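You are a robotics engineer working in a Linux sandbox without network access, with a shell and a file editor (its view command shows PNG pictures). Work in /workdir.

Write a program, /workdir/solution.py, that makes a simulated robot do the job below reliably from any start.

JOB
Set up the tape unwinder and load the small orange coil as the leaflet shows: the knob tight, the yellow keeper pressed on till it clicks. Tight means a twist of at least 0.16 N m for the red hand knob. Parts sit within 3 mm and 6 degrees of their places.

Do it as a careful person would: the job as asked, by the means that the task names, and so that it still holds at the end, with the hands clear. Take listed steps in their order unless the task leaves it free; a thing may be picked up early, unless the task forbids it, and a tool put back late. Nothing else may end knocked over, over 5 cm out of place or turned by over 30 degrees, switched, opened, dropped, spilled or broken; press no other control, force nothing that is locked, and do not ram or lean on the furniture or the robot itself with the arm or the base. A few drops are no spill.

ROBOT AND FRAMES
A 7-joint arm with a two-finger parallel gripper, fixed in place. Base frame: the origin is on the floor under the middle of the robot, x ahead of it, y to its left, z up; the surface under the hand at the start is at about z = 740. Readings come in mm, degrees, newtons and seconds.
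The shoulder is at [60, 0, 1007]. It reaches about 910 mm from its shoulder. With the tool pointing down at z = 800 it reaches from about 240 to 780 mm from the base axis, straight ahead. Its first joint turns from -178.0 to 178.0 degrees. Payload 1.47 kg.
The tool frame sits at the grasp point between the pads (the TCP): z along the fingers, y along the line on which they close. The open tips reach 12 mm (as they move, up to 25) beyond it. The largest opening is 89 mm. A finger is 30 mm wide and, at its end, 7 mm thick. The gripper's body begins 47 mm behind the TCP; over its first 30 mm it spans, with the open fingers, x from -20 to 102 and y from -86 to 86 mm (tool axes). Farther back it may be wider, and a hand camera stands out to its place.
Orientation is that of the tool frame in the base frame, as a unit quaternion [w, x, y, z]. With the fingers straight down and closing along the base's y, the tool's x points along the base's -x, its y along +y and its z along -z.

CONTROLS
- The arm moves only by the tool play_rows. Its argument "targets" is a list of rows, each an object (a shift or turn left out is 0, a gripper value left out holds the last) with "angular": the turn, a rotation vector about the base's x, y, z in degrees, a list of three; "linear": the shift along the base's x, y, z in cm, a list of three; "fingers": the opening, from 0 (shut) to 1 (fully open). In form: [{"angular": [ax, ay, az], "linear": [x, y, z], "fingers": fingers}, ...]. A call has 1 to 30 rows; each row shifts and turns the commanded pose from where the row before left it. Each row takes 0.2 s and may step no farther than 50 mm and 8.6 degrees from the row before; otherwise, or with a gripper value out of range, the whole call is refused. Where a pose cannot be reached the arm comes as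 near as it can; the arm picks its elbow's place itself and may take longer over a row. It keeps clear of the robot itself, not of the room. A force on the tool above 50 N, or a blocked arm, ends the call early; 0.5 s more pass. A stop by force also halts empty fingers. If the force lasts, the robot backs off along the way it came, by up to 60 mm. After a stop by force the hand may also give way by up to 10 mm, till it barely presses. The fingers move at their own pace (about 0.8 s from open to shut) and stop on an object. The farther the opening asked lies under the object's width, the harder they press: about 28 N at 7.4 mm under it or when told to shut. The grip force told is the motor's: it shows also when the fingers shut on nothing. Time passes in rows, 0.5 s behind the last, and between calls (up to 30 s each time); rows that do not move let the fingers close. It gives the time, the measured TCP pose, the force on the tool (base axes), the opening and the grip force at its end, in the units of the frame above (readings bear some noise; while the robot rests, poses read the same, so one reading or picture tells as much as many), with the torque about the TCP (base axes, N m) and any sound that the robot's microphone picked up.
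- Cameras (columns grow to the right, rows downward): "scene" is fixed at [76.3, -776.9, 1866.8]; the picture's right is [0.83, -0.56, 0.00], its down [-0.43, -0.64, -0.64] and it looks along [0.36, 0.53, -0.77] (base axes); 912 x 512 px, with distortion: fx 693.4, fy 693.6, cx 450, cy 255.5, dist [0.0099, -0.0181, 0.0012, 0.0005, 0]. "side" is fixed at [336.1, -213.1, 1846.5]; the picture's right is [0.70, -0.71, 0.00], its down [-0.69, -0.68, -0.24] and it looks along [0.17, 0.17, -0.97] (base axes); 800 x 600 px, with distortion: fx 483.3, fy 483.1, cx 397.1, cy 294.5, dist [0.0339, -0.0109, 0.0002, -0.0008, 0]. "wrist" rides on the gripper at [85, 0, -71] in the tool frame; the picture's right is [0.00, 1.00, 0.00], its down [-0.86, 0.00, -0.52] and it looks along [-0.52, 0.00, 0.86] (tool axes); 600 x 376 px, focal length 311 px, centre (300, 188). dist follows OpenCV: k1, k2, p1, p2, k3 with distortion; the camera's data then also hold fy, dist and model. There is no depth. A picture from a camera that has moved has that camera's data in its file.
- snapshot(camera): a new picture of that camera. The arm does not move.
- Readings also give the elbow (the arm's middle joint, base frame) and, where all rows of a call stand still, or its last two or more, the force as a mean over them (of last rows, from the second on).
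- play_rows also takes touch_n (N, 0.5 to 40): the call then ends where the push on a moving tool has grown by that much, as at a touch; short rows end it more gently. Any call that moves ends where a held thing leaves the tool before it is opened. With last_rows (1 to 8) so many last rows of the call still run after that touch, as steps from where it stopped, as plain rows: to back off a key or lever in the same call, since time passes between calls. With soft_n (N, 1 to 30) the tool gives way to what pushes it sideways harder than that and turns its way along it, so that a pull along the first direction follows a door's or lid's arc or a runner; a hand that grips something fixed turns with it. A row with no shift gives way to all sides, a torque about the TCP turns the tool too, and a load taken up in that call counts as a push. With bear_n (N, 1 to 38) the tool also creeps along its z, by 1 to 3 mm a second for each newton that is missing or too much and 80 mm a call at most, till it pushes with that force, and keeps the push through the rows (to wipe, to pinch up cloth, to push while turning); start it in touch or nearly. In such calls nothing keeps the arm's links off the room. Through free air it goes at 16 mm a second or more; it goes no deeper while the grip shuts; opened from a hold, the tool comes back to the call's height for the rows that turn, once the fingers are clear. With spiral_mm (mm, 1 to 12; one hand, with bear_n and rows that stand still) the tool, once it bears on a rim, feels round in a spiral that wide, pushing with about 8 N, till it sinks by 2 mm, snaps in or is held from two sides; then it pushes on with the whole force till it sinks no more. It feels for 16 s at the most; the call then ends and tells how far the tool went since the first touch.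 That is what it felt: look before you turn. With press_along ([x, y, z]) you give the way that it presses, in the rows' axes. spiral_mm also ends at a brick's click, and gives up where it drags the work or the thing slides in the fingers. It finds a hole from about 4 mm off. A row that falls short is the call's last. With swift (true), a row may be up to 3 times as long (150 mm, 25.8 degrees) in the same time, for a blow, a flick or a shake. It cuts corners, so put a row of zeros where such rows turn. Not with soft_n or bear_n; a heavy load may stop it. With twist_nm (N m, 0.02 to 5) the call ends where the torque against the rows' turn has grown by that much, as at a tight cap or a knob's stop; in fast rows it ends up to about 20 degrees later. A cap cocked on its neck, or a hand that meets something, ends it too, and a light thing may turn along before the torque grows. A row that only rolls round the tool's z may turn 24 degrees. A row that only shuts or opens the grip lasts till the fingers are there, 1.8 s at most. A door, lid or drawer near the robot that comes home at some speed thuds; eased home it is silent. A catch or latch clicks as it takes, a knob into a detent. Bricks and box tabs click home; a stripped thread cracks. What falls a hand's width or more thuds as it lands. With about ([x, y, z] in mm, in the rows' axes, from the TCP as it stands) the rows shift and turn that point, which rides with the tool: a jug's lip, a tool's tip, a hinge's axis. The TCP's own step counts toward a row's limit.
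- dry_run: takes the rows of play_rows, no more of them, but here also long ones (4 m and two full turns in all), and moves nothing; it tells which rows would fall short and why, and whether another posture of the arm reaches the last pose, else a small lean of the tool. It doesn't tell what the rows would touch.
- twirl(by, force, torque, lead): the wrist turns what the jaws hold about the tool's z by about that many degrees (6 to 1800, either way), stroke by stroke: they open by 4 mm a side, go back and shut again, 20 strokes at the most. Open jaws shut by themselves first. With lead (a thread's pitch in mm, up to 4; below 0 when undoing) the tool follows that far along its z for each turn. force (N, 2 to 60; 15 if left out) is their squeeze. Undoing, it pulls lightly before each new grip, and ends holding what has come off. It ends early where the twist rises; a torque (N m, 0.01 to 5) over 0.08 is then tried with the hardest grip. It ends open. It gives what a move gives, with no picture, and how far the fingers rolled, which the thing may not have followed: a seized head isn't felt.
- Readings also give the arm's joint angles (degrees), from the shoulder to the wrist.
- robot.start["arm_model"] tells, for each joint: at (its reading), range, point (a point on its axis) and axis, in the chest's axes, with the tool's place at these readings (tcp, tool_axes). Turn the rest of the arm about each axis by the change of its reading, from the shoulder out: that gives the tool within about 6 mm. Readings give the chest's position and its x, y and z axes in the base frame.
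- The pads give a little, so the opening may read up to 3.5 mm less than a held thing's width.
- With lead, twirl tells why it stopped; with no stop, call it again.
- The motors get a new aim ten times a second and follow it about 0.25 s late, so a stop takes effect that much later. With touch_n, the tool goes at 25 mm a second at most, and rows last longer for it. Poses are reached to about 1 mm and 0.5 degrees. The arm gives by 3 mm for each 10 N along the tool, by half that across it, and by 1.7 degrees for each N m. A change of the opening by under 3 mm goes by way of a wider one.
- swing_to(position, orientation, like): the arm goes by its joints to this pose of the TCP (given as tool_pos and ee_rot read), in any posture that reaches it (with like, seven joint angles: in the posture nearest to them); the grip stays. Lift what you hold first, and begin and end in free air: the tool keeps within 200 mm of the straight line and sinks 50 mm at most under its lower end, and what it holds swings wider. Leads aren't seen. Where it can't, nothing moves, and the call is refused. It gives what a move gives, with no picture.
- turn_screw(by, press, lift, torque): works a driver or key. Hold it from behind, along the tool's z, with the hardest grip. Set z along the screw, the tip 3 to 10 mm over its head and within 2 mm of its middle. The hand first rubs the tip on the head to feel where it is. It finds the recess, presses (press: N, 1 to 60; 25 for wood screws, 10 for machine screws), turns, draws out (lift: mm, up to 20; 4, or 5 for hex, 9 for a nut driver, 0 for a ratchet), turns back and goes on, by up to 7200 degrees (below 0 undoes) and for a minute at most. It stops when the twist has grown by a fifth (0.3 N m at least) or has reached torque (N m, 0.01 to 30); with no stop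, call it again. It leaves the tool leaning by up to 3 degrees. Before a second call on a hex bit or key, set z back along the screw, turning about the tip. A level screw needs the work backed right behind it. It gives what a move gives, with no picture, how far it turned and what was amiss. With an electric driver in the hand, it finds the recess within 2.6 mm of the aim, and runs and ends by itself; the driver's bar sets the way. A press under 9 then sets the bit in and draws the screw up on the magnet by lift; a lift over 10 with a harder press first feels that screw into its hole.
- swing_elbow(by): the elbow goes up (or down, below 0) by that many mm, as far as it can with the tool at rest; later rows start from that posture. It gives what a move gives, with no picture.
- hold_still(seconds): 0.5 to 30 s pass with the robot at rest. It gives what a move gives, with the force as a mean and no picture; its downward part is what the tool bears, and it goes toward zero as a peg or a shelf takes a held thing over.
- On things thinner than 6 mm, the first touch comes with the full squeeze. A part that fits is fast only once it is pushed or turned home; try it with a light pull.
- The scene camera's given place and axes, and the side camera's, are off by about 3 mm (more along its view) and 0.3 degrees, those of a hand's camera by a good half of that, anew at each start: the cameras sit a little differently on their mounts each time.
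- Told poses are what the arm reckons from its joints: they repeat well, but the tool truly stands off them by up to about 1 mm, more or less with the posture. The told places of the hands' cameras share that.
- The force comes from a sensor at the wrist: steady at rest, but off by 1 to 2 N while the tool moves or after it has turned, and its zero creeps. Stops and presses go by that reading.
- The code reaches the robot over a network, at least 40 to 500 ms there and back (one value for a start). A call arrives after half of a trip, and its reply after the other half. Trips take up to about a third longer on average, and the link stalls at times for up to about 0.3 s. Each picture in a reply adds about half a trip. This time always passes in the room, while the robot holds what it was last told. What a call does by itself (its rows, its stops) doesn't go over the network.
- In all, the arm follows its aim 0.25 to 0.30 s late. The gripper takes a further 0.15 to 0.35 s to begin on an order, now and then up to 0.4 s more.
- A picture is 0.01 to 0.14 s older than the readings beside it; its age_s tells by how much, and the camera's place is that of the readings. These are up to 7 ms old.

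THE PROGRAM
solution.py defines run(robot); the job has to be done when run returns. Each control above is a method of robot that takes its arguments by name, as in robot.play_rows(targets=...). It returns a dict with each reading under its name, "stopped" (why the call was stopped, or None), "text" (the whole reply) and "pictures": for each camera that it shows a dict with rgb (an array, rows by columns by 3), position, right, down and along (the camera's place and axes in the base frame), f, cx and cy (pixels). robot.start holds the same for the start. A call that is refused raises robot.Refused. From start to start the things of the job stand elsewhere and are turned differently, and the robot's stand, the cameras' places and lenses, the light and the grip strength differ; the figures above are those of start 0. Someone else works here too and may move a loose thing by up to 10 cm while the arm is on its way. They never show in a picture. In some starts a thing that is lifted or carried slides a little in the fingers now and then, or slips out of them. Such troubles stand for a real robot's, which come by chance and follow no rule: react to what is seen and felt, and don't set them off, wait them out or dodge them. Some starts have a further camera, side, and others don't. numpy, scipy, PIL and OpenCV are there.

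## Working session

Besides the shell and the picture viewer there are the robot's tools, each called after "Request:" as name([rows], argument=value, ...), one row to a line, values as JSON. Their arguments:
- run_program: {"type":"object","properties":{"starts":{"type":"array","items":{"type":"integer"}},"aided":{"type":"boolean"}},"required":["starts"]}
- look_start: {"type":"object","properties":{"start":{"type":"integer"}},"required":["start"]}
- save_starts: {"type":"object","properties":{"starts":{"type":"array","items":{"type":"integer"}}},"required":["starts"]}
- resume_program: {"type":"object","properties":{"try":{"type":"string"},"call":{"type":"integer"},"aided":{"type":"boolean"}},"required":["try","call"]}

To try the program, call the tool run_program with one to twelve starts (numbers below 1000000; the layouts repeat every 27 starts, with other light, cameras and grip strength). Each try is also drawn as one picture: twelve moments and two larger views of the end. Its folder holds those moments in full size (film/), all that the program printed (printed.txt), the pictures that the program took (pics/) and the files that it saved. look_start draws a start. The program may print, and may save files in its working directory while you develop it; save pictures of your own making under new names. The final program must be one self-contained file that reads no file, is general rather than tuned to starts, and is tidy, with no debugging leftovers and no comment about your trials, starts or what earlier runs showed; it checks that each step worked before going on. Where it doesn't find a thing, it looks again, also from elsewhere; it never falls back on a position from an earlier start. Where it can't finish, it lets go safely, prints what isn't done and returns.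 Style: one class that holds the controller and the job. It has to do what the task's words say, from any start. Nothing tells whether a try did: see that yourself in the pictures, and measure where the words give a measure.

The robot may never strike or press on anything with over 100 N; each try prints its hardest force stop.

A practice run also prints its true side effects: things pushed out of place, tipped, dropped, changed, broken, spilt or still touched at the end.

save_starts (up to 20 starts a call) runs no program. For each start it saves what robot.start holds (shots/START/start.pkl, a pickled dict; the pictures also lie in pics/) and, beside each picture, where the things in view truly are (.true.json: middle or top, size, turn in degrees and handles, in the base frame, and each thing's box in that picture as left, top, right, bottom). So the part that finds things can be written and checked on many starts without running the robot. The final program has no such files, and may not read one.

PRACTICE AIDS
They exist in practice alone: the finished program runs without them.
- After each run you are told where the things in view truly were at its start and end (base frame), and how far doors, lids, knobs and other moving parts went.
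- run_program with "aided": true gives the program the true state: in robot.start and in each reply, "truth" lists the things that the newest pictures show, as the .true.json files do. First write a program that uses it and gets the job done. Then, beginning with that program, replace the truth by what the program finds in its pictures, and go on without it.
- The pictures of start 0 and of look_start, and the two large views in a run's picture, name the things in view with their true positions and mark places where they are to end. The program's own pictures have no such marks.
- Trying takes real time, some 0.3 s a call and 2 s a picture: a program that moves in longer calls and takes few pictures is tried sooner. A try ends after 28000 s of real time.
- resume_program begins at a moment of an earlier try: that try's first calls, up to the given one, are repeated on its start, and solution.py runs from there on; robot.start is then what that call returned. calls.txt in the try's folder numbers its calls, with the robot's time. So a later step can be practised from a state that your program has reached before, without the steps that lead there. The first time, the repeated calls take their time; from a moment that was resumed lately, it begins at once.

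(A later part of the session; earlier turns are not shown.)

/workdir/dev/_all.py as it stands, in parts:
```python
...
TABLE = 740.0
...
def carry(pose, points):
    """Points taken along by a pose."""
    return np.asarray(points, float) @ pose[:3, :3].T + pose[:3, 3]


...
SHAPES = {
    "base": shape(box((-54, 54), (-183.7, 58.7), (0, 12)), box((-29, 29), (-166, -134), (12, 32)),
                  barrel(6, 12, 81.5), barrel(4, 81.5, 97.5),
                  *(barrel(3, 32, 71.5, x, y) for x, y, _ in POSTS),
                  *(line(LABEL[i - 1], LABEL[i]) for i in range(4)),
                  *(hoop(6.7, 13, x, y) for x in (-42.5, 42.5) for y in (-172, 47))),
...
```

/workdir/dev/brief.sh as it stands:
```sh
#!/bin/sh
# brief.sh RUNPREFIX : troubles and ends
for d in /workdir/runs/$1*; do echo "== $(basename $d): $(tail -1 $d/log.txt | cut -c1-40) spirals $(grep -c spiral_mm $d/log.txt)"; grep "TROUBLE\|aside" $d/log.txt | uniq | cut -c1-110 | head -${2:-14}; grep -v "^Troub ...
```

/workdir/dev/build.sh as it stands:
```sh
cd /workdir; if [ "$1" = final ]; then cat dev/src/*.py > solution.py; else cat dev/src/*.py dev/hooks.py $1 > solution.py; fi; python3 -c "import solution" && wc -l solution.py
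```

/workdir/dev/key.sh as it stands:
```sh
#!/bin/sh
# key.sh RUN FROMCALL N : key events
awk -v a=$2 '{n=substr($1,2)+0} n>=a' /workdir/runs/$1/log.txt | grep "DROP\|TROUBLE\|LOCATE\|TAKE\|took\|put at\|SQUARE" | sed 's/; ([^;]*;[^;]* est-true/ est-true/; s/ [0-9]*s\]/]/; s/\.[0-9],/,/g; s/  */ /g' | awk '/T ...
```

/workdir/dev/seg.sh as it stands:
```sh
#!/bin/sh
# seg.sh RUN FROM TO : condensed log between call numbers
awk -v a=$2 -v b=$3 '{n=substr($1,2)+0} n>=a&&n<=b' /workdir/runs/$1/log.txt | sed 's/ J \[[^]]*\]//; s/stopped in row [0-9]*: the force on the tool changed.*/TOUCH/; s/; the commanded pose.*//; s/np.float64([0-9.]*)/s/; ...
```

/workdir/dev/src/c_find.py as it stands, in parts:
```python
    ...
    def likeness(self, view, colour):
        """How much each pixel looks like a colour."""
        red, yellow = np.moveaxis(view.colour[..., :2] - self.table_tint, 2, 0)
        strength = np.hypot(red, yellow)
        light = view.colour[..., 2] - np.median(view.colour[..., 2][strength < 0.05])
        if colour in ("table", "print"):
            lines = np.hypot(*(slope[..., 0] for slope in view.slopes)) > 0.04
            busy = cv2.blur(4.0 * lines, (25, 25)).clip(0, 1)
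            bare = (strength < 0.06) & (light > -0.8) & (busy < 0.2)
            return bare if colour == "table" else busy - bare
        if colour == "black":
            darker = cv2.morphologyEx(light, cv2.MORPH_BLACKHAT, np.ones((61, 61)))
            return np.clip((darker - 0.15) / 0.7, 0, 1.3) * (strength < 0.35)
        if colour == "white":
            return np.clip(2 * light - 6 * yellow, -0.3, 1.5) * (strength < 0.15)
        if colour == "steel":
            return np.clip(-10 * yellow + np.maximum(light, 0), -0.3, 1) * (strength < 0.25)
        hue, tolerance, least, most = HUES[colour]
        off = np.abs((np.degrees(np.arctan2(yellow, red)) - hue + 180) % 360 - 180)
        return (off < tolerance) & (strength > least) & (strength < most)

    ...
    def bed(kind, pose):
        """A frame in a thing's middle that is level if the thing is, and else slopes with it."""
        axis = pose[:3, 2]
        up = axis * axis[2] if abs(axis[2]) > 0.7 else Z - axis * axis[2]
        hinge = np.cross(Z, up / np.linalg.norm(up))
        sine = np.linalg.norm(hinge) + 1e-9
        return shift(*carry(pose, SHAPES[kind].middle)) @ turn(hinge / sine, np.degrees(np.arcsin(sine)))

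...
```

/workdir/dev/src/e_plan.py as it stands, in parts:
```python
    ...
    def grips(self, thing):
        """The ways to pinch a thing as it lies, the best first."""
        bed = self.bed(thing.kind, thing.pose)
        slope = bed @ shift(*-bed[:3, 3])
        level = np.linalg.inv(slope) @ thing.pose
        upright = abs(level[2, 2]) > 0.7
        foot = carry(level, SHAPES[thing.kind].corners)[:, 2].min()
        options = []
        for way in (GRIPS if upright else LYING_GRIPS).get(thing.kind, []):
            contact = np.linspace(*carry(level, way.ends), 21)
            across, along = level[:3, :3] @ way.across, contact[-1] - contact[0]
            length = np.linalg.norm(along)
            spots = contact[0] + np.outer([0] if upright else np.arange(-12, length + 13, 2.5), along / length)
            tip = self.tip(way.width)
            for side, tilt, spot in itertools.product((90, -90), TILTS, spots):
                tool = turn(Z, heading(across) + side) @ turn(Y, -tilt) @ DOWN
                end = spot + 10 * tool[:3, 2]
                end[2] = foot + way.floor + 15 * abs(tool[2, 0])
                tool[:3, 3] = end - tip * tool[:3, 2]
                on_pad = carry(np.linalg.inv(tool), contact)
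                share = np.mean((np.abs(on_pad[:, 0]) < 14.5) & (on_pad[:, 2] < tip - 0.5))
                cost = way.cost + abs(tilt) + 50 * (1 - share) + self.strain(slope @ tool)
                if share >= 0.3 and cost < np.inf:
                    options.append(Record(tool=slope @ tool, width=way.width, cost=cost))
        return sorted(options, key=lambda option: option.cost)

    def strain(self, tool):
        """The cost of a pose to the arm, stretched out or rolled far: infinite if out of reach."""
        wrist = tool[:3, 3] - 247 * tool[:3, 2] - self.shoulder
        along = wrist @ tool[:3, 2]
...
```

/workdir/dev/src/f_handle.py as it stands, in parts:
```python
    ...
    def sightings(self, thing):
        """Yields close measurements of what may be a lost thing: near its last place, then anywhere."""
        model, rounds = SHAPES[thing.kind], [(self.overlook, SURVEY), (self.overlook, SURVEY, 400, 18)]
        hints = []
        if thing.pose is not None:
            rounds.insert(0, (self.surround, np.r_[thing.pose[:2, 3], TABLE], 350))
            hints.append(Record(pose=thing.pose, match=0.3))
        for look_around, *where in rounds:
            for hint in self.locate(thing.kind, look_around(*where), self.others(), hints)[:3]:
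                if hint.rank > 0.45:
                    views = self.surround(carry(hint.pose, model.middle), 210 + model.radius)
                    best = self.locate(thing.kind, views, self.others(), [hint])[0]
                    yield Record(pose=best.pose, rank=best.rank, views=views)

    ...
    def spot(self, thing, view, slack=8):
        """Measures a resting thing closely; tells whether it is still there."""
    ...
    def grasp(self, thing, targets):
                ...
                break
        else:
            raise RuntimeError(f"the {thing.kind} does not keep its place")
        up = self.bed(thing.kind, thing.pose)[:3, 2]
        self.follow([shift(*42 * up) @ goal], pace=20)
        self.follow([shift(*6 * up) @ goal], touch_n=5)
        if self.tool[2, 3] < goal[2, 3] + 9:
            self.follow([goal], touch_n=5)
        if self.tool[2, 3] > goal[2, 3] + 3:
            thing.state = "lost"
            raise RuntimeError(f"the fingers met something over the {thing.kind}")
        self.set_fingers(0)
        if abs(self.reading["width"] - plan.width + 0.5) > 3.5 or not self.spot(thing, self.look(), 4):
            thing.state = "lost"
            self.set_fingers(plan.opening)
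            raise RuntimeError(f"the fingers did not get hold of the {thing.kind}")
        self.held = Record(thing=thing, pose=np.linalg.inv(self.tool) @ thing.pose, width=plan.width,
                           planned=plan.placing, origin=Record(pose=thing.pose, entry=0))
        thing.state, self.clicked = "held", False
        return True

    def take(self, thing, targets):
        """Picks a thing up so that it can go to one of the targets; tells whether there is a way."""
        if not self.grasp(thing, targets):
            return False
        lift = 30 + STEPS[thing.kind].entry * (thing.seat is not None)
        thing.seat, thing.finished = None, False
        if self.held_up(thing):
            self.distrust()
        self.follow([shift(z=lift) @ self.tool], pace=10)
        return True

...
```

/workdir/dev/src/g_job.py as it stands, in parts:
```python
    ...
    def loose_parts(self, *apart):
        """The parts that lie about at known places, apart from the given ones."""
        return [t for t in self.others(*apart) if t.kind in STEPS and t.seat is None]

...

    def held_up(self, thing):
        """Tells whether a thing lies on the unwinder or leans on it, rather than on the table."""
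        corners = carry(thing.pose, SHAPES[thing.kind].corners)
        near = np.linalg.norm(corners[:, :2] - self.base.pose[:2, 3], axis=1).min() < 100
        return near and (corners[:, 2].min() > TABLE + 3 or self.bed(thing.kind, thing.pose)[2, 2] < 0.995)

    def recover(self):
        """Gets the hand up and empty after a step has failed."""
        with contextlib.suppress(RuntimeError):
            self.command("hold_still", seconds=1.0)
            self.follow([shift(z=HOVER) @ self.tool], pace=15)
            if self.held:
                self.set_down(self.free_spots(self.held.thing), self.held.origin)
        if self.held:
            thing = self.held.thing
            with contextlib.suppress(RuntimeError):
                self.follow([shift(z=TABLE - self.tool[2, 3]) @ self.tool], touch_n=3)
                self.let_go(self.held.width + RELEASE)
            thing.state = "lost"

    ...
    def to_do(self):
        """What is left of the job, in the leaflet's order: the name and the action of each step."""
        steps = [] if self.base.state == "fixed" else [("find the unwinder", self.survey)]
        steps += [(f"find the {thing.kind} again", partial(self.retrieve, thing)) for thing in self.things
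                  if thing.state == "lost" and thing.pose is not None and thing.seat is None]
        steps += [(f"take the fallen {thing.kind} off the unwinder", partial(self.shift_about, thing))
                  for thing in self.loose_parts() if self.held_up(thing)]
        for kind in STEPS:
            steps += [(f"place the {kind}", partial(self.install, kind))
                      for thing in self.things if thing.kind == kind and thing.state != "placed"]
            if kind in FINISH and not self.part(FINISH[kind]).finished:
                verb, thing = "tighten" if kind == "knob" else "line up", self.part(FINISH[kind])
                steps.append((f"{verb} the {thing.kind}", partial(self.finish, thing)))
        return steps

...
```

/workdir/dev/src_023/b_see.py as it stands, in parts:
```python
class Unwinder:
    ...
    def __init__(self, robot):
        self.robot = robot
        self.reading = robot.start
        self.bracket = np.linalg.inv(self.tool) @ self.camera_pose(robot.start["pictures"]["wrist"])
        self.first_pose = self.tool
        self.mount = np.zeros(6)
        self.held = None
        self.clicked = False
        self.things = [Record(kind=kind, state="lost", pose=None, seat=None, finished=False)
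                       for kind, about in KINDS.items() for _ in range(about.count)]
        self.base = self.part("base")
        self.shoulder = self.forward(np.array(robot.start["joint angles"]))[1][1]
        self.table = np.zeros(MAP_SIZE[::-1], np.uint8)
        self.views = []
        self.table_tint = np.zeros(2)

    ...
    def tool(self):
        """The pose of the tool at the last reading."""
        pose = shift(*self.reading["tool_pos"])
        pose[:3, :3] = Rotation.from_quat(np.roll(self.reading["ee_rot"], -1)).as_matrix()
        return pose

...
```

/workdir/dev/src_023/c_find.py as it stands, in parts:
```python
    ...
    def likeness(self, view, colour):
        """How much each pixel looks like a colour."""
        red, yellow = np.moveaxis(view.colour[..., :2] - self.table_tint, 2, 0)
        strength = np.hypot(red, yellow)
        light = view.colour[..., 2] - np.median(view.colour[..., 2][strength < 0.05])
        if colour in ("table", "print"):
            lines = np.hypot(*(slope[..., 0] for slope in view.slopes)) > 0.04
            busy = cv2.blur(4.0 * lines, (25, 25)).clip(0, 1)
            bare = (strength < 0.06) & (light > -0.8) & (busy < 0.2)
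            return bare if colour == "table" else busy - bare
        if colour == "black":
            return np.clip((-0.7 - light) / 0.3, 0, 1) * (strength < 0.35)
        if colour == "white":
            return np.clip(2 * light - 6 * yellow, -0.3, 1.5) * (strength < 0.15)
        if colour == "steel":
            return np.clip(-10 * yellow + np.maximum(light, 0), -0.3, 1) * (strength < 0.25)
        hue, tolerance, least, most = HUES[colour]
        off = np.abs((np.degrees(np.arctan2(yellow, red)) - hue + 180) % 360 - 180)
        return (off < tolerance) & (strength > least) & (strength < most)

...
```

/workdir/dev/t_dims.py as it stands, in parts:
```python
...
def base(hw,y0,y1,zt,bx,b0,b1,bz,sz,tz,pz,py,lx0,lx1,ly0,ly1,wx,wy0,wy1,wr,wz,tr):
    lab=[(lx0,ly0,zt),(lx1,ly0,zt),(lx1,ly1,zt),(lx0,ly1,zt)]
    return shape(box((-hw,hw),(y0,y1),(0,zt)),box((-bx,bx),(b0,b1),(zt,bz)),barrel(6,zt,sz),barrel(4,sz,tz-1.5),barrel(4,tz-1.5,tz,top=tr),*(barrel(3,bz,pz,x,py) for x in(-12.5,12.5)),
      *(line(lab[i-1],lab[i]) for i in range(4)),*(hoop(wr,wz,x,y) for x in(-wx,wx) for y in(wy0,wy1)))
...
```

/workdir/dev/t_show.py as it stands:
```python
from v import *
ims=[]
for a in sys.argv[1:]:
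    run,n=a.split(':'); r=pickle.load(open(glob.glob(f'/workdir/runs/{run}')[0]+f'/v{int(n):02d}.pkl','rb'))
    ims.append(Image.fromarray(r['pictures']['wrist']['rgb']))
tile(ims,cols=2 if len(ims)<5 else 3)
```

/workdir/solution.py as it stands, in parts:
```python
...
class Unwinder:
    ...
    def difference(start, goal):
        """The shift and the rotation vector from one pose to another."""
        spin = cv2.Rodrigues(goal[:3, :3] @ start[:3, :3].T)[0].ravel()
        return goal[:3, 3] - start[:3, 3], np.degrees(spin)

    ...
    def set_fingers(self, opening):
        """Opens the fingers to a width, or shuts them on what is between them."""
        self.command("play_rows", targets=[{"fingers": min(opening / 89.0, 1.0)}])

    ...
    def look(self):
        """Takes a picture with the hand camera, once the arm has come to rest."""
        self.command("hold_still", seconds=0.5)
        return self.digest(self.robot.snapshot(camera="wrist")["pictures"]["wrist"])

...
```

```bash
cd /workdir/dev; python3 - <<'E'
s=open('/tmp/c_find.bak').read()
s=s.replace("            return np.clip((-0.7 - light) / 0.3, 0, 1) * (strength < 0.35)\n","            darker = cv2.morphologyEx(light, cv2.MORPH_BLACKHAT, np.ones((61, 61)))\n            return np.clip((darker - 0.25) / 0.4, 0, 1) * (strength < 0.35)\n")
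open('src/c_find.py','w').write(s)
p='src/g_job.py'; s=open(p).read()
old=s[s.index("    def held_up("):s.index("    def recover(")]
new='''    def aloft(self, thing):
        """Tells whether a thing lies on others or leans on them, rather than flat on the table."""
        foot = carry(thing.pose, SHAPES[thing.kind].corners)[:, 2].min()
        return foot > TABLE + 3 or self.bed(thing.kind, thing.pose)[2, 2] < 0.995

    def on_unwinder(self, thing):
        """Tells whether a thing lies or leans on what is mounted around the spindle."""
        offsets = carry(thing.pose, SHAPES[thing.kind].corners) - self.base.pose[:3, 3]
        return np.linalg.norm(offsets[:, :2], axis=1).min() < 100 and self.aloft(thing)

'''
s=s.replace(old,new)
s=s.replace('''        steps += [(f"take the fallen {thing.kind} off the unwinder", partial(self.shift_about, thing))
                  for thing in self.loose_parts() if self.held_up(thing)]''','''        steps += [(f"pick up the fallen {thing.kind}", partial(self.shift_about, thing))
                  for thing in self.loose_parts() if self.aloft(thing)]''')
s=s.replace("self.held_up(","self.on_unwinder("); open(p,'w').write(s)
p='src/f_handle.py'; s=open(p).read(); s=s.replace("self.held_up(","self.on_unwinder("); open(p,'w').write(s)
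E
grep -n "on_unwinder\|aloft" src/*.py | cut -c1-140; timeout 500 python3 t_loc.py '017_start*' retainer 2>&1 | cut -c1-150
```

```text
src/f_handle.py:178:        if self.on_unwinder(thing):
src/g_job.py:130:        uncovered = (self.on_unwinder(thing) and stack and stack[-1].kind in ("pin", "coil", "retainer")
src/g_job.py:162:        if not placed and self.on_unwinder(thing):
src/g_job.py:172:    def aloft(self, thing):
src/g_job.py:177:    def on_unwinder(self, thing):
src/g_job.py:180:        return np.linalg.norm(offsets[:, :2], axis=1).min() < 100 and self.aloft(thing)
src/g_job.py:236:                  for thing in self.loose_parts() if self.aloft(thing)]
15 retainer v37 z749 t0: | OK  [0, 2, 0] t0 0.99 2nd 0.21 4s | OK  [0, 2, 0] t0 0.97 2nd 0.24 5s
19 retainer v52 z749 t0: | BAD [11, 30, 0] t0 0.94 2nd 0.29 3s | BAD [11, 30, 0] t0 0.89 2nd 0.27 4s
20 retainer v45 z749 t0: | BAD [-3, 29, 0] t0 1.00 2nd 0.26 4s | BAD [-3, 28, 0] t0 0.98 2nd 0.29 5s
23 retainer v41 z774 t23: | BAD [22, 9, -25] t0 0.39 2nd 0.23 5s | BAD [24, 12, -11] t23 0.83 2nd 0.24 4s
```

```bash
cd /workdir; sed -i 's/if hint.rank > 0.45:/if hint.rank > 0.32:/' dev/src/f_handle.py; sh dev/build.sh; python3 -c "import solution"
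```

```text
1590 solution.py
```

Request:
run_program(starts=[55,61,62,63,64,65,66,67], aided=true)

```text
start 55: the program ran to its end; ended at 629 s after 282 calls; force stops 0; side effects: none; picture: runs/025_start55/film.png
truly, at the start (base frame, mm): thrust bearing middle [703.0, -112.0, 748.0], turned -9.0 degrees; coil plate middle [635.0, 277.0, 758.0], turned 8.0 degrees; centring pin middle [646.0, -456.0, 757.0], turned -151.0 degrees; centring pin middle [326.0, -382.0, 757.0], turned -86.0 degrees; centring pin middle [471.0, -208.0, 757.0], turned 34.0 degrees; small orange tape coil middle [700.0, -270.0, 751.0], turned 169.0 degrees; three-armed coil retainer middle [511.0, 537.0, 749.0], turned -124.0 degrees; white guide roller middle [353.0, -118.0, 755.0], turned -56.0 degrees; white guide roller middle [453.0, -151.0, 755.0], turned -165.0 degrees; red hand knob middle [379.0, -6.0, 749.0], turned -106.0 degrees; yellow roller keeper middle [765.0, -74.0, 747.0], turned 160.0 degrees
truly, at the end (base frame, mm): thrust bearing middle [560.0, 40.0, 760.0], turned 12.0 degrees; coil plate middle [560.0, 40.0, 786.0], turned 30.0 degrees; centring pin middle [536.0, 81.0, 785.0], turned -118.0 degrees; centring pin middle [607.0, 40.0, 785.0], turned -26.0 degrees; centring pin middle [536.0, -1.0, 785.0], turned 124.0 degrees; small orange tape coil middle [560.0, 40.0, 787.0], turned -92.0 degrees; three-armed coil retainer middle [552.0, 25.0, 813.0], turned 151.0 degrees; white guide roller middle [572.0, -110.0, 787.0], turned -41.0 degrees; white guide roller middle [548.0, -110.0, 787.0], turned -165.0 degrees; red hand knob middle [560.0, 40.0, 832.0], turned -83.0 degrees; yellow roller keeper middle [560.0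, -110.0, 810.0], turned 90.0 degrees; leaflet middle [923.0, 1.0, 873.0], turned -90.0 degrees
The job is done.
clock 628.8 pictures 56

start 61: the program ran to its end; ended at 646 s after 285 calls; force stops 0; side effects: none; picture: runs/025_start61/film.png
truly, at the start (base frame, mm): thrust bearing middle [378.0, -278.0, 748.0], turned -81.0 degrees; coil plate middle [476.0, 37.0, 758.0], turned -99.0 degrees; centring pin middle [299.0, -409.0, 757.0], turned -131.0 degrees; centring pin middle [424.0, -656.0, 757.0], turned -163.0 degrees; centring pin middle [488.0, -420.0, 757.0], turned -25.0 degrees; small orange tape coil middle [672.0, -543.0, 751.0], turned 151.0 degrees; three-armed coil retainer middle [626.0, 314.0, 749.0], turned 0.0 degrees; white guide roller middle [721.0, -284.0, 755.0], turned 154.0 degrees; white guide roller middle [374.0, -372.0, 755.0], turned 176.0 degrees; red hand knob middle [711.0, -144.0, 749.0], turned 167.0 degrees; yellow roller keeper middle [718.0, -205.0, 747.0], turned 120.0 degrees
truly, at the end (base frame, mm): thrust bearing middle [560.0, -210.0, 760.0], turned -67.0 degrees; coil plate middle [560.0, -210.0, 786.0], turned -89.0 degrees; centring pin middle [536.0, -170.0, 785.0], turned -85.0 degrees; centring pin middle [538.0, -251.0, 785.0], turned -117.0 degrees; centring pin middle [607.0, -209.0, 785.0], turned 6.0 degrees; small orange tape coil middle [559.0, -210.0, 787.0], turned -91.0 degrees; three-armed coil retainer middle [577.0, -210.0, 813.0], turned -88.0 degrees; white guide roller middle [547.0, -360.0, 787.0], turned -176.0 degrees; white guide roller middle [573.0, -359.0, 787.0], turned -155.0 degrees; red hand knob middle [560.0, -210.0, 832.0], turned 153.0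 degrees; yellow roller keeper middle [560.0, -360.0, 810.0], turned 90.0 degrees; leaflet middle [917.0, -249.0, 873.0], turned -90.0 degrees
The job is done.
clock 646.3 pictures 56

start 62: the program ran to its end; ended at 674 s after 358 calls; force stops 0; side effects: none; picture: runs/025_start62/film.png
truly, at the start (base frame, mm): thrust bearing middle [535.0, -612.0, 748.0], turned -114.0 degrees; coil plate middle [526.0, 5.0, 758.0], turned -10.0 degrees; centring pin middle [349.0, -177.0, 757.0], turned -109.0 degrees; centring pin middle [450.0, -234.0, 757.0], turned 77.0 degrees; centring pin middle [545.0, -386.0, 757.0], turned 127.0 degrees; small orange tape coil middle [705.0, -422.0, 751.0], turned 13.0 degrees; three-armed coil retainer middle [724.0, 215.0, 749.0], turned -91.0 degrees; white guide roller middle [601.0, -593.0, 755.0], turned 157.0 degrees; white guide roller middle [447.0, -385.0, 755.0], turned -143.0 degrees; red hand knob middle [725.0, -208.0, 749.0], turned 163.0 degrees; yellow roller keeper middle [677.0, -146.0, 747.0], turned 97.0 degrees
truly, at the end (base frame, mm): thrust bearing middle [560.0, -159.0, 760.0], turned -93.0 degrees; coil plate middle [560.0, -160.0, 786.0], turned 29.0 degrees; centring pin middle [607.0, -160.0, 785.0], turned -95.0 degrees; centring pin middle [536.0, -199.0, 785.0], turned 75.0 degrees; centring pin middle [537.0, -119.0, 785.0], turned 156.0 degrees; small orange tape coil middle [561.0, -160.0, 787.0], turned -90.0 degrees; three-armed coil retainer middle [577.0, -160.0, 813.0], turned -91.0 degrees; white guide roller middle [547.0, -310.0, 787.0], turned -158.0 degrees; white guide roller middle [573.0, -310.0, 787.0], turned -117.0 degrees; red hand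 knob middle [560.0, -160.0, 832.0], turned 154.0 degrees; yellow roller keeper middle [560.0, -310.0, 810.0], turned 90.0 degrees; leaflet middle [929.0, -200.0, 873.0], turned -90.0 degrees
The job is done.
clock 674.0 pictures 71

start 63: the program ran to its end; ended at 644 s after 284 calls; force stops 0; side effects: none; picture: runs/025_start63/film.png
truly, at the start (base frame, mm): thrust bearing middle [704.0, 75.0, 748.0], turned -68.0 degrees; coil plate middle [385.0, 275.0, 758.0], turned 38.0 degrees; centring pin middle [396.0, 62.0, 757.0], turned 113.0 degrees; centring pin middle [527.0, -137.0, 757.0], turned 78.0 degrees; centring pin middle [734.0, 4.0, 757.0], turned 42.0 degrees; small orange tape coil middle [682.0, -213.0, 751.0], turned -99.0 degrees; three-armed coil retainer middle [470.0, 590.0, 749.0], turned -18.0 degrees; white guide roller middle [460.0, 12.0, 755.0], turned -62.0 degrees; white guide roller middle [643.0, -63.0, 755.0], turned -148.0 degrees; red hand knob middle [668.0, 209.0, 749.0], turned 77.0 degrees; yellow roller keeper middle [377.0, -231.0, 747.0], turned 153.0 degrees
truly, at the end (base frame, mm): thrust bearing middle [560.0, 140.0, 760.0], turned -57.0 degrees; coil plate middle [560.0, 140.0, 786.0], turned 30.0 degrees; centring pin middle [537.0, 181.0, 785.0], turned 83.0 degrees; centring pin middle [536.0, 99.0, 785.0], turned 108.0 degrees; centring pin middle [607.0, 139.0, 785.0], turned 56.0 degrees; small orange tape coil middle [560.0, 140.0, 787.0], turned -90.0 degrees; three-armed coil retainer middle [577.0, 140.0, 813.0], turned -91.0 degrees; white guide roller middle [573.0, -10.0, 787.0], turned -67.0 degrees; white guide roller middle [547.0, -10.0, 787.0], turned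 -149.0 degrees; red hand knob middle [560.0, 140.0, 832.0], turned 38.0 degrees; yellow roller keeper middle [560.0, -10.0, 810.0], turned -90.0 degrees; leaflet middle [905.0, 69.0, 873.0], turned -89.0 degrees
The job is done.
clock 643.5 pictures 56

start 64: the program ran to its end; ended at 623 s after 311 calls; force stops 0; side effects: none; picture: runs/025_start64/film.png
truly, at the start (base frame, mm): thrust bearing middle [680.0, -236.0, 748.0], turned -100.0 degrees; coil plate middle [405.0, 53.0, 758.0], turned -140.0 degrees; centring pin middle [436.0, -236.0, 757.0], turned 37.0 degrees; centring pin middle [779.0, -230.0, 757.0], turned 105.0 degrees; centring pin middle [455.0, -399.0, 757.0], turned 126.0 degrees; small orange tape coil middle [652.0, -613.0, 751.0], turned -131.0 degrees; three-armed coil retainer middle [691.0, 252.0, 749.0], turned 163.0 degrees; white guide roller middle [414.0, -171.0, 755.0], turned -70.0 degrees; white guide roller middle [340.0, -611.0, 755.0], turned 34.0 degrees; red hand knob middle [317.0, -287.0, 749.0], turned 12.0 degrees; yellow roller keeper middle [361.0, -433.0, 747.0], turned 33.0 degrees
truly, at the end (base frame, mm): thrust bearing middle [560.0, -160.0, 760.0], turned -92.0 degrees; coil plate middle [560.0, -160.0, 786.0], turned 150.0 degrees; centring pin middle [607.0, -160.0, 785.0], turned 52.0 degrees; centring pin middle [536.0, -201.0, 785.0], turned 90.0 degrees; centring pin middle [536.0, -119.0, 785.0], turned 155.0 degrees; small orange tape coil middle [558.0, -160.0, 787.0], turned -88.0 degrees; three-armed coil retainer middle [551.0, -174.0, 813.0], turned 150.0 degrees; white guide roller middle [573.0, -310.0, 787.0], turned -54.0 degrees; white guide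 roller middle [548.0, -310.0, 787.0], turned 85.0 degrees; red hand knob middle [560.0, -160.0, 832.0], turned 34.0 degrees; yellow roller keeper middle [560.0, -310.0, 810.0], turned 91.0 degrees; leaflet middle [912.0, -288.0, 873.0], turned -89.0 degrees
The job is done.
clock 623.1 pictures 60

start 65: the program ran to its end; ended at 650 s after 336 calls; force stops 0; side effects: none; picture: runs/025_start65/film.png
truly, at the start (base frame, mm): thrust bearing middle [369.0, -283.0, 748.0], turned -139.0 degrees; coil plate middle [468.0, 158.0, 758.0], turned 6.0 degrees; centring pin middle [538.0, -618.0, 757.0], turned 6.0 degrees; centring pin middle [612.0, -677.0, 757.0], turned 32.0 degrees; centring pin middle [557.0, -435.0, 757.0], turned 117.0 degrees; small orange tape coil middle [712.0, -463.0, 751.0], turned 175.0 degrees; three-armed coil retainer middle [742.0, 130.0, 749.0], turned -53.0 degrees; white guide roller middle [459.0, -301.0, 755.0], turned -11.0 degrees; white guide roller middle [408.0, -441.0, 755.0], turned 127.0 degrees; red hand knob middle [724.0, -106.0, 749.0], turned -166.0 degrees; yellow roller keeper middle [297.0, -392.0, 747.0], turned 111.0 degrees
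truly, at the end (base frame, mm): thrust bearing middle [560.0, -160.0, 760.0], turned -119.0 degrees; coil plate middle [561.0, -160.0, 786.0], turned -90.0 degrees; centring pin middle [608.0, -159.0, 785.0], turned 36.0 degrees; centring pin middle [537.0, -201.0, 785.0], turned 93.0 degrees; centring pin middle [537.0, -119.0, 785.0], turned 148.0 degrees; small orange tape coil middle [560.0, -161.0, 787.0], turned -91.0 degrees; three-armed coil retainer middle [577.0, -160.0, 813.0], turned -90.0 degrees; white guide roller middle [548.0, -310.0, 787.0], turned 20.0 degrees; white guide roller middle [573.0, -310.0, 787.0], turned 156.0 degrees; red hand knob middle [560.0, -160.0, 832.0], turned -145.0 degrees; yellow roller keeper middle [560.0, -310.0, 810.0], turned 91.0 degrees; leaflet middle [929.0, -200.0, 873.0], turned -90.0 degrees
The job is done.
clock 649.4 pictures 67

start 66: the program ran to its end; ended at 1048 s after 532 calls; force stops 0; side effects: none; picture: runs/025_start66/film.png
truly, at the start (base frame, mm): thrust bearing middle [401.0, 88.0, 748.0], turned 87.0 degrees; coil plate middle [575.0, 271.0, 758.0], turned -105.0 degrees; centring pin middle [700.0, -200.0, 757.0], turned 46.0 degrees; centring pin middle [680.0, -57.0, 757.0], turned 96.0 degrees; centring pin middle [345.0, -28.0, 757.0], turned -112.0 degrees; small orange tape coil middle [738.0, -336.0, 751.0], turned -77.0 degrees; three-armed coil retainer middle [808.0, 374.0, 749.0], turned -86.0 degrees; white guide roller middle [568.0, -196.0, 755.0], turned -93.0 degrees; white guide roller middle [554.0, -458.0, 755.0], turned -116.0 degrees; red hand knob middle [633.0, -173.0, 749.0], turned 161.0 degrees; yellow roller keeper middle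 [433.0, -435.0, 747.0], turned 160.0 degrees
truly, at the end (base frame, mm): thrust bearing middle [560.0, 40.0, 760.0], turned 54.0 degrees; coil plate middle [560.0, 40.0, 786.0], turned -89.0 degrees; centring pin middle [607.0, 41.0, 785.0], turned 62.0 degrees; centring pin middle [537.0, 0.0, 785.0], turned 111.0 degrees; centring pin middle [536.0, 80.0, 785.0], turned -141.0 degrees; small orange tape coil middle [561.0, 40.0, 787.0], turned 89.0 degrees; three-armed coil retainer middle [577.0, 40.0, 813.0], turned -89.0 degrees; white guide roller middle [573.0, -110.0, 787.0], turned -77.0 degrees; white guide roller middle [547.0, -110.0, 787.0], turned -83.0 degrees; red hand knob middle [560.0, 40.0, 832.0], turned -141.0 degrees; yellow roller keeper middle [560.0, -110.0, 810.0], turned -90.0 degrees; leaflet middle [916.0, 22.0, 873.0], turned -92.0 degrees
The job is done.
clock 1047.9 pictures 119

start 67: the program ran to its end; ended at 745 s after 377 calls; force stops 0; side effects: none; picture: runs/025_start67/film.png
truly, at the start (base frame, mm): thrust bearing middle [363.0, -340.0, 748.0], turned -119.0 degrees; coil plate middle [474.0, 211.0, 758.0], turned -55.0 degrees; centring pin middle [681.0, -32.0, 757.0], turned 132.0 degrees; centring pin middle [727.0, -82.0, 757.0], turned 99.0 degrees; centring pin middle [463.0, -85.0, 757.0], turned -43.0 degrees; small orange tape coil middle [672.0, -310.0, 751.0], turned 91.0 degrees; three-armed coil retainer middle [756.0, 381.0, 749.0], turned -125.0 degrees; white guide roller middle [633.0, -114.0, 755.0], turned 124.0 degrees; white guide roller middle [616.0, -482.0, 755.0], turned 6.0 degrees; red hand knob middle [681.0, 138.0, 749.0], turned -165.0 degrees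; yellow roller keeper middle [422.0, -153.0, 747.0], turned -86.0 degrees
truly, at the end (base frame, mm): thrust bearing middle [560.0, 40.0, 760.0], turned -76.0 degrees; coil plate middle [560.0, 40.0, 786.0], turned -90.0 degrees; centring pin middle [607.0, 41.0, 785.0], turned 132.0 degrees; centring pin middle [537.0, 81.0, 785.0], turned 55.0 degrees; centring pin middle [537.0, 0.0, 785.0], turned 2.0 degrees; small orange tape coil middle [560.0, 41.0, 787.0], turned 91.0 degrees; three-armed coil retainer middle [577.0, 40.0, 813.0], turned -91.0 degrees; white guide roller middle [547.0, -110.0, 787.0], turned 109.0 degrees; white guide roller middle [573.0, -109.0, 787.0], turned 112.0 degrees; red hand knob middle [560.0, 40.0, 832.0], turned -142.0 degrees; yellow roller keeper middle [560.0, -110.0, 810.0], turned -90.0 degrees; leaflet middle [890.0, -18.0, 873.0], turned -93.0 degrees
The job is done.
clock 744.6 pictures 79
```

```bash
cd /workdir; rm -rf dev/src_025; cp -r dev/src dev/src_025; sh dev/build.sh final; sh dev/brief.sh 025 | grep -v "job is done"; sh dev/key.sh 025_start66 150 40
```

```text
1530 solution.py
== 025_start55: [282 629s] END spirals 0
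== 025_start61: [285 646s] END spirals 1
== 025_start62: [358 674s] END spirals 0
[36 64s] TAKE bearing (535.9,-610.7,740.0) y0 t0.0 aside
[80 137s] TAKE keeper (677.1,-144.5,740.0) y97 t0.0 aside
[269 544s] TROUBLE the fingers did not get hold of the roller
== 025_start63: [284 644s] END spirals 0
== 025_start64: [311 623s] END spirals 0
[144 228s] TAKE coil (650.5,-613.5,740.0) y-90 t0.0 aside
== 025_start65: [336 649s] END spirals 0
[44 91s] TROUBLE the fingers did not get hold of the bearing
[152 249s] TAKE pin (613.0,-677.5,740.0) y0 t0.0 aside
== 025_start66: [532 1048s] END spirals 0
[44 93s] TROUBLE the fingers did not get hold of the bearing
[181 293s] TROUBLE the coil slipped out of the fingers
[224 367s] TAKE retainer (790.0,373.3,740.0) y4 t0.0 aside
[235 385s] TROUBLE the retainer slipped out of the fingers
[255 420s] TAKE retainer (793.8,374.1,740.0) y12 t0.0 aside
[384 760s] TROUBLE the keeper slipped out of the fingers
[411 815s] TROUBLE the fingers met something over the keeper
[437 869s] TROUBLE the fingers met something over the keeper
[463 923s] TROUBLE the fingers met something over the keeper
[489 975s] TROUBLE the fingers met something over the keeper
== 025_start67: [377 745s] END spirals 1
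[152 243s] TROUBLE the fingers did not get hold of the coil
[259 554s] TROUBLE the roller slipped out of the fingers
[310 636s] TROUBLE the roller slipped out of the fingers
[150] TAKE pin (343,-27,740.0) y-0 t0.0 seat
[161] put at (535,80,768.5) y-29 t0.0 19
[171] SQUARE plate (559,40,768.0) y121 t0.0
[171] TAKE coil (737,-335,740.0) y-37 t0.0 seat
[181] TROUBLE the coil slipped out of the fingers
[193] LOCATE coil (738,-333,740.0) y-0 t0.0 0.98 est-true [ 0.2 0.1 -0. ] tilt 0
[202] LOCATE coil (738,-334,740.0) y-0 t0.0 0.96 est-true [ 0.2 -0. -0. ] tilt 0
[202] TAKE coil (738,-333,740.0) y-35 t0.0 seat
[214] put at (559,40,776.0) y130 t0.0 21
[224] SQUARE coil (560,39,776.0) y130 t0.0
[224] TAKE retainer (790,373,740.0) y4 t0.0 aside
[235] TROUBLE the retainer slipped out of the fingers
[246] LOCATE retainer (793,374,740.0) y12 t0.0 0.99 est-true [-0.6 -0.4 -0. ] tilt 0
[255] LOCATE retainer (793,374,740.0) y12 t0.0 0.97 est-true [-0.5 -0.5 -0. ] tilt 0
[255] TAKE retainer (793,374,740.0) y12 t0.0 aside
[266] put at (600,330,740.0) y29 t0.0 15
[276] TAKE retainer (600,329,740.0) y27 t0.0 seat
[287] put at (559,40,804.0) y1 t0.0 0
[297] SQUARE retainer (559,40,804.0) y1 t0.0
[297] TAKE knob (632,-173,740.0) y10 t0.0 seat
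[308] put at (559,40,830.0) y60 t0.0 3
[329] TAKE roller (553,-457,740.0) y-0 t0.0 seat
[340] put at (547,-109,772.0) y30 t0.0 0
[350] TAKE roller (567,-195,740.0) y-0 t0.0 seat
[361] put at (572,-109,772.0) y15 t0.0 16
[372] TAKE keeper (432,-435,740.0) y159 t0.0 seat
[384] TROUBLE the keeper slipped out of the fingers
[396] LOCATE keeper (553,-172,740.0) y70 t0.0 0.96 est-true [-0.2 -0.4 -0.1] tilt 0
[405] LOCATE keeper (554,-172,740.0) y70 t0.0 1.05; (558,-208,750.9) y-94 t90.0 0.22 est-true [ 0.1 -0.3 -0.1] tilt 0
[405] TAKE keeper (554,-172,740.0) y70 t0.0 seat
[411] TROUBLE the fingers met something over the keeper
[422] LOCATE keeper (553,-172,740.0) y70 t0.0 1.01 est-true [-0.2 -0.3 -0.1] tilt 0
[431] LOCATE keeper (554,-172,740.0) y70 t0.0 1.06 est-true [ 0.1 -0.2 -0.1] tilt 0
[431] TAKE keeper (554,-172,740.0) y70 t0.0 seat
[437] TROUBLE the fingers met something over the keeper
[448] LOCATE keeper (553,-172,740.0) y70 t0.0 1.00 est-true [-0.3 -0.4 -0.1] tilt 0
[457] LOCATE keeper (554,-172,740.0) y70 t0.0 1.05 est-true [ 0.2 -0.3 -0.1] tilt 0
[457] TAKE keeper (554,-172,740.0) y70 t0.0 seat
[463] TROUBLE the fingers met something over the keeper
[474] LOCATE keeper (553,-172,740.0) y70 t0.0 1.02 est-true [-0.4 -0.3 -0.1] tilt 0
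```

```bash
cd /workdir; sh dev/seg.sh 025_start66 405 411 200 | grep -v " fit "; sh dev/seg.sh 025_start66 509 524 170| grep -v " fit \|LOCATE"; cd dev; python3 t_show.py 025_start66:$(grep "^\[408 .*look" ../runs/025_start66/log.txt | awk '{print $4}') 025_start66:$(grep "^\[51[0-9] .*look" ../runs/025_start66/log.txt | tail -1 | awk '{print $4}')
```

```text
[405 798s] look 86 (570.8,-78.9,886.6) y-8 t19.7
[405 798s] LOCATE keeper (554.1,-172.3,740.0) y70 t0.0 1.05; (558.7,-208.2,750.9) y-94 t90.0 0.22 est-true [ 0.1 -0.3 -0.1] tilt 0
[405 798s] TAKE keeper (554.1,-172.3,740.0) y70 t0.0 seat
[406 809s] 8 (554.2,-172.5,843.2) y-20 t0.2 w 29.1 F [ 0. -2.4 -0.4] 
[408 810s] look 87 (554.3,-172.2,843.4) y-20 t0.2
[409 811s] 2 (554.5,-172.2,809.7) y-20 t0.3 w 29.1 F [-0.2 -2.3 -0.3] 
[410 813s] 1 {'touch_n': 5} (553.8,-172.6,774.0) y-20 t0.2 w 29.1 F [0. 0.2 0.2] 
[411 815s] 1 {'touch_n': 5} (554.6,-173.1,771.4) y-20 t0.0 w 29.1 F [-0.4 -0.6 0.6] TOUCH
[411 815s] TROUBLE the fingers met something over the keeper
[509 1011s] look 114 (571.0,-78.4,886.6) y-8 t20.1
[509 1011s] TAKE keeper (554.1,-172.4,740.0) y70 t0.0 seat
[510 1022s] 8 (554.4,-172.6,842.5) y-19 t0.2 w 28.8 F [0. 0.3 0.4] 
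[512 1023s] look 115 (554.4,-172.3,842.6) y-19 t0.2
[513 1024s] 2 (554.3,-172.4,809.9) y-21 t0.2 w 28.8 F [ 0.5 -0.1 0.2] 
[514 1026s] 1 {'touch_n': 5} (553.5,-172.0,773.6) y-20 t0.1 w 28.8 F [-0.3 0.1 0. ] 
[515 1028s] 1 {'touch_n': 5} (554.2,-173.6,770.7) y-20 t0.0 w 28.3 F [ 0. -2.2 0.9] TOUCH
[516 1029s] 1 (554.5,-171.7,771.9) y-20 t0.0 w 22.1 F [0.7 0.7 2.1] 
[518 1030s] look 116 (554.4,-172.0,771.9) y-20 t0.1
[519 1032s] 4 (553.8,-171.9,800.4) y-20 t0.1 w 22.1 F [-0.1 0.3 -0.4] 
[519 1032s] took True
[519 1032s] PUT keeper
[520 1034s] 7 (561.4,-110.5,858.2) y0 t0.3 w 22.1 F [ 0. -0.2 0. ] 
[520 1034s] put at (560.2,-109.7,803.0) y90 t0.0 1
[522 1035s] look 117 (561.2,-110.5,857.9) y0 t0.4
[523 1036s] 1 (560.5,-109.7,855.7) y0 t0.4 w 22.1 F [ 0.2 0. -0.3] 
[524 1037s] 2 {'touch_n': 4} (560.2,-111.1,847.7) y0 t0.3 w 22.1 F [ 0.2 -0.1 0.2] 
```

View /workdir/dev/z.png

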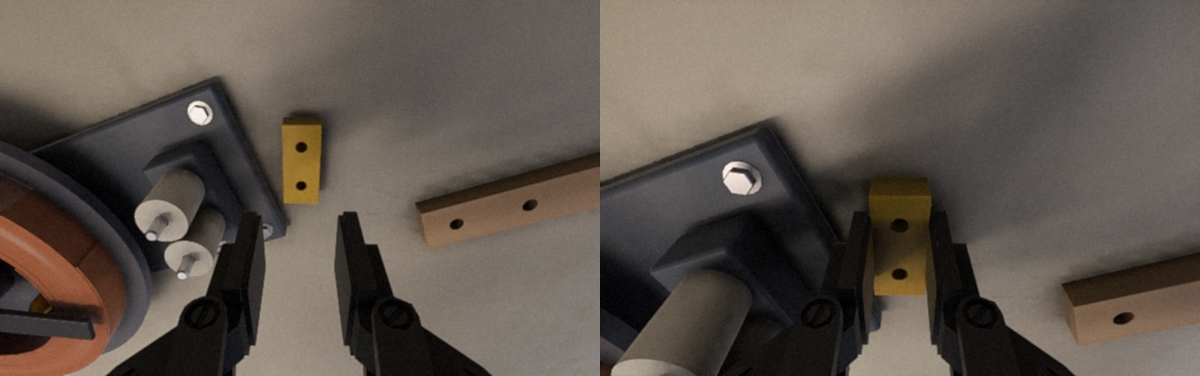

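```bash
cd /workdir/dev; python3 - <<'E'
p='src/b_see.py'; s=open(p).read()
s=s.replace("        self.clicked = False\n","        self.clicked = False\n        self.misses = []\n",1); open(p,'w').write(s)
p='src/e_plan.py'; s=open(p).read()
s=s.replace('''                if share >= 0.3 and cost < np.inf:
                    options.append(Record(tool=slope @ tool, width=way.width, cost=cost))
        return sorted(options, key=lambda option: option.cost)
''','''                if share >= 0.3 and cost < np.inf:
                    options.append(Record(tool=slope @ tool, width=way.width, cost=cost))
        for option, miss in itertools.product(options, self.misses):
            move, spin = self.difference(option.tool, miss)
            option.cost += 50 * (np.linalg.norm(move) < 8 and np.linalg.norm(spin) < 13)
        return sorted(options, key=lambda option: option.cost)
''')
s=s.replace('"""The ways to pinch a thing as it lies, the best first."""','"""The ways to pinch a thing as it lies, the best first; those that have missed count less."""')
open(p,'w').write(s)
p='src/f_handle.py'; s=open(p).read()
old=s[s.index("        if self.tool[2, 3] > goal[2, 3] + 3:\n"):s.index("        self.held = Record(thing=thing")]
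new='''        down = self.tool[2, 3] < goal[2, 3] + 3.5
        if down:
            self.set_fingers(0)
        if not down or abs(self.reading["width"] - plan.width + 0.5) > 3.5 or not self.spot(thing, self.look(), 4):
            self.misses.append(goal)
            thing.state = "lost"
            self.set_fingers(plan.opening)
            raise RuntimeError(f"the fingers did not get hold of the {thing.kind}")
'''
s=s.replace(old,new); open(p,'w').write(s)
E
sed -n 76,230p src/b_see.py; cd ..; sh dev/build.sh final; python3 -m pyflakes solution.py 2>&1 | head; awk 'length>104{print FILENAME":"NR": "length}' solution.py
```

```text
        sight = eye - points
        along = np.clip(((model.middle - points) * sight).sum(1) / (sight ** 2).sum(1), 0, 1)
        miss = np.linalg.norm(points + along[:, None] * sight - model.middle, axis=1)
        near = np.flatnonzero(miss < model.radius - min(slack, 0))
        for planes in model.planes if len(near) else ():
            rate = sight[near] @ planes[:, :3].T + 1e-9
            cross = -(points[near] @ planes[:, :3].T + planes[:, 3] + slack) / rate
            result[near] |= np.where(rate < 0, cross, 0).max(1) < np.where(rate > 0, cross, 1).min(1)
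        return result

    def in_sight(self, view, points, others):
        """Which points lie in the picture, clear of the fingers and of other things."""
        pixels, local = self.project(view, points)
        eye = view.camera[:3, 3]
        seen = (local[:, 2] > 30) & ((pixels > 3) & (pixels < view.size - 4)).all(1)
        for finger in view.fingers:
            seen[seen] = ~self.hidden(FINGER, finger, points[seen], eye, -0.5)
        for other in others:
            seen[seen] = ~self.hidden(SHAPES[other.kind], other.pose, points[seen], eye, 0.4)
        return seen

    def outline(self, kind, pose, view, others):
        """The edge samples of a thing that a view should show: places and directions."""
        model = SHAPES[kind]
        eye = carry(np.linalg.inv(pose), view.camera[:3, 3])
        edges = [model.edges]
        for x, y, low, high, radius, top in model.barrels:
            away = eye[:2] - (x, y)
            cosine = (radius + (top - radius) * (eye[2] - low) / (high - low)) / np.hypot(*away)
            for side in (-1, 1) if abs(cosine) < 0.95 else ():
                angle = np.arctan2(away[1], away[0]) + side * np.arccos(cosine)
                out = np.array([np.cos(angle), np.sin(angle), 0])
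                edges += line((x, y, low) + radius * out, (x, y, high) + top * out).edges
        edges = np.vstack(edges)
        edges = edges[~self.hidden(model, np.eye(4), edges[:, :3], eye, 0.05)]
        points, ahead = carry(pose, edges[:, :3]), edges[:, 3:] @ pose[:3, :3].T
        seen = self.in_sight(view, points, others)
        return points[seen], ahead[seen], seen.mean()

    def sample_edges(self, view, points, ahead, reach):
        """Looks across each edge sample, up to reach pixels away, for edges that run with it.

        Gives how clear an edge there is at each offset, its exact offset, and how many pixels
        the sample moves across its edge when the point moves by a mm along each axis.
        """
        pixels, local = self.project(view, points)
        run = self.project(view, points + 0.1 * ahead)[0] - pixels
        across = run[:, ::-1] * (1, -1) / (np.linalg.norm(run, axis=1, keepdims=True) + 1e-9)
        offsets = np.arange(-reach - 1, reach + 2)
        spots = (pixels[:, None] + offsets[:, None] * across[:, None]).astype(np.float32)
        du, dv = (cv2.remap(slope, spots, None, cv2.INTER_CUBIC) for slope in view.slopes)
        nu, nv = across[:, 0, None, None], across[:, 1, None, None]
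        step = np.linalg.norm(du * nu + dv * nv, axis=2)
        skew = np.linalg.norm(du * nv - dv * nu, axis=2)[:, 1:-1]
        before, here, after = step[:, :-2], step[:, 1:-1], step[:, 2:]
        peak = (here > before) & (here >= after)
        clear = peak * here ** 2 / (here ** 2 + 4 * skew ** 2 + (3 * view.noise + 0.004) ** 2)
        exact = offsets[1:-1] + peak * (after - before) / (2 * (2 * here - before - after) + 1e-9)
        lever = np.c_[across, -(across * local[:, :2]).sum(1) / local[:, 2]]
        return clear, exact, view.f / local[:, 2:] * lever @ view.camera[:3, :3].T

    def fit(self, kind, pose, views, spread, others=(), pivot=None, calibrate=False):
        """Fits a model to the edges in some views.

        spread tells how far off the pose may be: three shifts and three turns, along and about
        the axes of a pivot (left out: the base's axes through the model's middle).
        Gives the pose, its score (0 to 1) and the largest share of it in sight.
        With calibrate, the camera's seat on its mount is fitted too.
        """
        spread = np.array(spread, float)
        loose = np.r_[spread, MOUNT_SPREAD * calibrate] + 1e-4
        moved = np.r_[np.zeros(6), self.mount * calibrate]
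        middle = carry(pose, SHAPES[kind].middle)
        pivot = shift(*middle) if pivot is None else pivot
        for stage in range(3):
            found, shown = [], 0.0
            for view in views:
                points, ahead, share = self.outline(kind, pose, view, others)
                if len(points) >= 8:
                    shown = max(shown, share)
                    found.append((view, points, ahead))
            if not found:
                return Record(pose=pose, score=0.0, shown=0.0)
            scale = max(v.f / np.linalg.norm(v.camera[:3, 3] - pivot[:3, 3]) for v, _, _ in found)
            arm = SHAPES[kind].radius + np.linalg.norm(middle - pivot[:3, 3])
            swing = np.radians(spread[3:].max()) * arm
            reach = 4 if stage else int(min(scale * (np.linalg.norm(spread[:3]) + swing), 45)) + 4
            rows = []
            for view, points, ahead in found:
                clear, exact, lever = self.sample_edges(view, points, ahead, reach)
                rates = [np.c_[lever @ frame[:3, :3], np.radians(
                    np.cross(points - frame[:3, 3], lever) @ frame[:3, :3])]
                    for frame in (pivot, view.camera)]
                rows.append((clear, exact, np.c_[rates[0], -rates[1]]))
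            clear, exact, rates = (np.vstack(column) for column in zip(*rows))
            step = np.zeros(12) if stage else self.best_step(clear, rates, spread)
            for blur in (1.0, 0.8, 0.7) if stage else (2.0, 1.5, 1.2, 1.0):
                match = clear * np.exp(-0.5 * ((exact - (rates @ step)[:, None]) / blur) ** 2)
                weight = match.sum(1) / (match.sum(1) + 0.2)
                aim = (match * exact).sum(1) / (match.sum(1) + 1e-9)
                weighed = rates.T * weight * 0.3
                step = np.linalg.solve(weighed @ rates + np.diag(loose ** -2),
                                       weighed @ aim - moved / loose ** 2)
            moved += step
            pose = about(pivot, twist(step[:6])) @ pose
            if calibrate:
                self.set_mount(moved[6:].copy(), views)
        match = clear * np.exp(-0.5 * (exact - (rates @ step)[:, None]) ** 2)
        return Record(pose=pose, score=float(match.max(1).mean()), shown=shown)

    def set_mount(self, mount, views):
        """Notes how the camera sits on its mount, and corrects some views by it."""
        self.mount = mount
        for view in views:
            view.camera = view.tool @ self.bracket @ twist(mount)

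    def calibrate(self, views):
        """Measures the unwinder's base and the camera's seat together, from many first guesses."""
        fits = []
        for guess in itertools.product((-4.5, -1.5, 1.5, 4.5), repeat=3):
            self.set_mount(np.r_[guess, np.zeros(3)], views)
            fit = self.fit("base", self.base.pose, views, (6, 6, 0, 0, 0, 1), calibrate=True)
            fits.append(Record(pose=fit.pose, score=fit.score, mount=self.mount))
        best = max(fits, key=lambda fit: fit.score)
        self.set_mount(best.mount, views)
        self.base.pose = self.fit("base", best.pose, views, (2, 2, 0, 0, 0, 1), calibrate=True).pose
        self.set_mount(self.mount, self.views)

    @staticmethod
    def best_step(clear, rates, spread):
        """Tries a grid of steps in the three loosest ways; gives the one that meets most edges."""
        thin = slice(None, None, len(clear) // 250 + 1)
        clear, rates = clear[thin], rates[thin]
        sweep = spread * np.sqrt((rates[:, :6] ** 2).mean(0))
        ways = np.argsort(-sweep)[:3]
        grid = np.array(list(itertools.product(*(
            np.linspace(-1, 1, 2 * int(min(sweep[way] + 0.5, 12)) + 1) * (sweep[way] >= 0.5)
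            for way in ways))))
        smooth = ndimage.gaussian_filter1d(clear, max(0.8, sweep.max() / 14), axis=1)
        smooth[:, [0, -1]] = 0
        offset = np.rint(grid * spread[ways] @ rates[:, ways].T).astype(int) + clear.shape[1] // 2
        votes = smooth[np.arange(len(clear)), np.clip(offset, 0, clear.shape[1] - 1)].sum(1)
        step = np.zeros(12)
        step[ways] = grid[np.argmax(votes * (1 - 0.03 * (grid ** 2).sum(1)))] * spread[ways]
        return step
1534 solution.py
python3.13: No module named pyflakes
solution.py:233: 110
solution.py:262: 105
solution.py:277: 106
solution.py:613: 105
solution.py:687: 105
solution.py:786: 106
solution.py:873: 111
solution.py:975: 107
solution.py:984: 106
solution.py:1126: 105
solution.py:1150: 115
solution.py:1222: 107
solution.py:1302: 111
solution.py:1319: 113
solution.py:1385: 106
solution.py:1387: 112
solution.py:1493: 106
```

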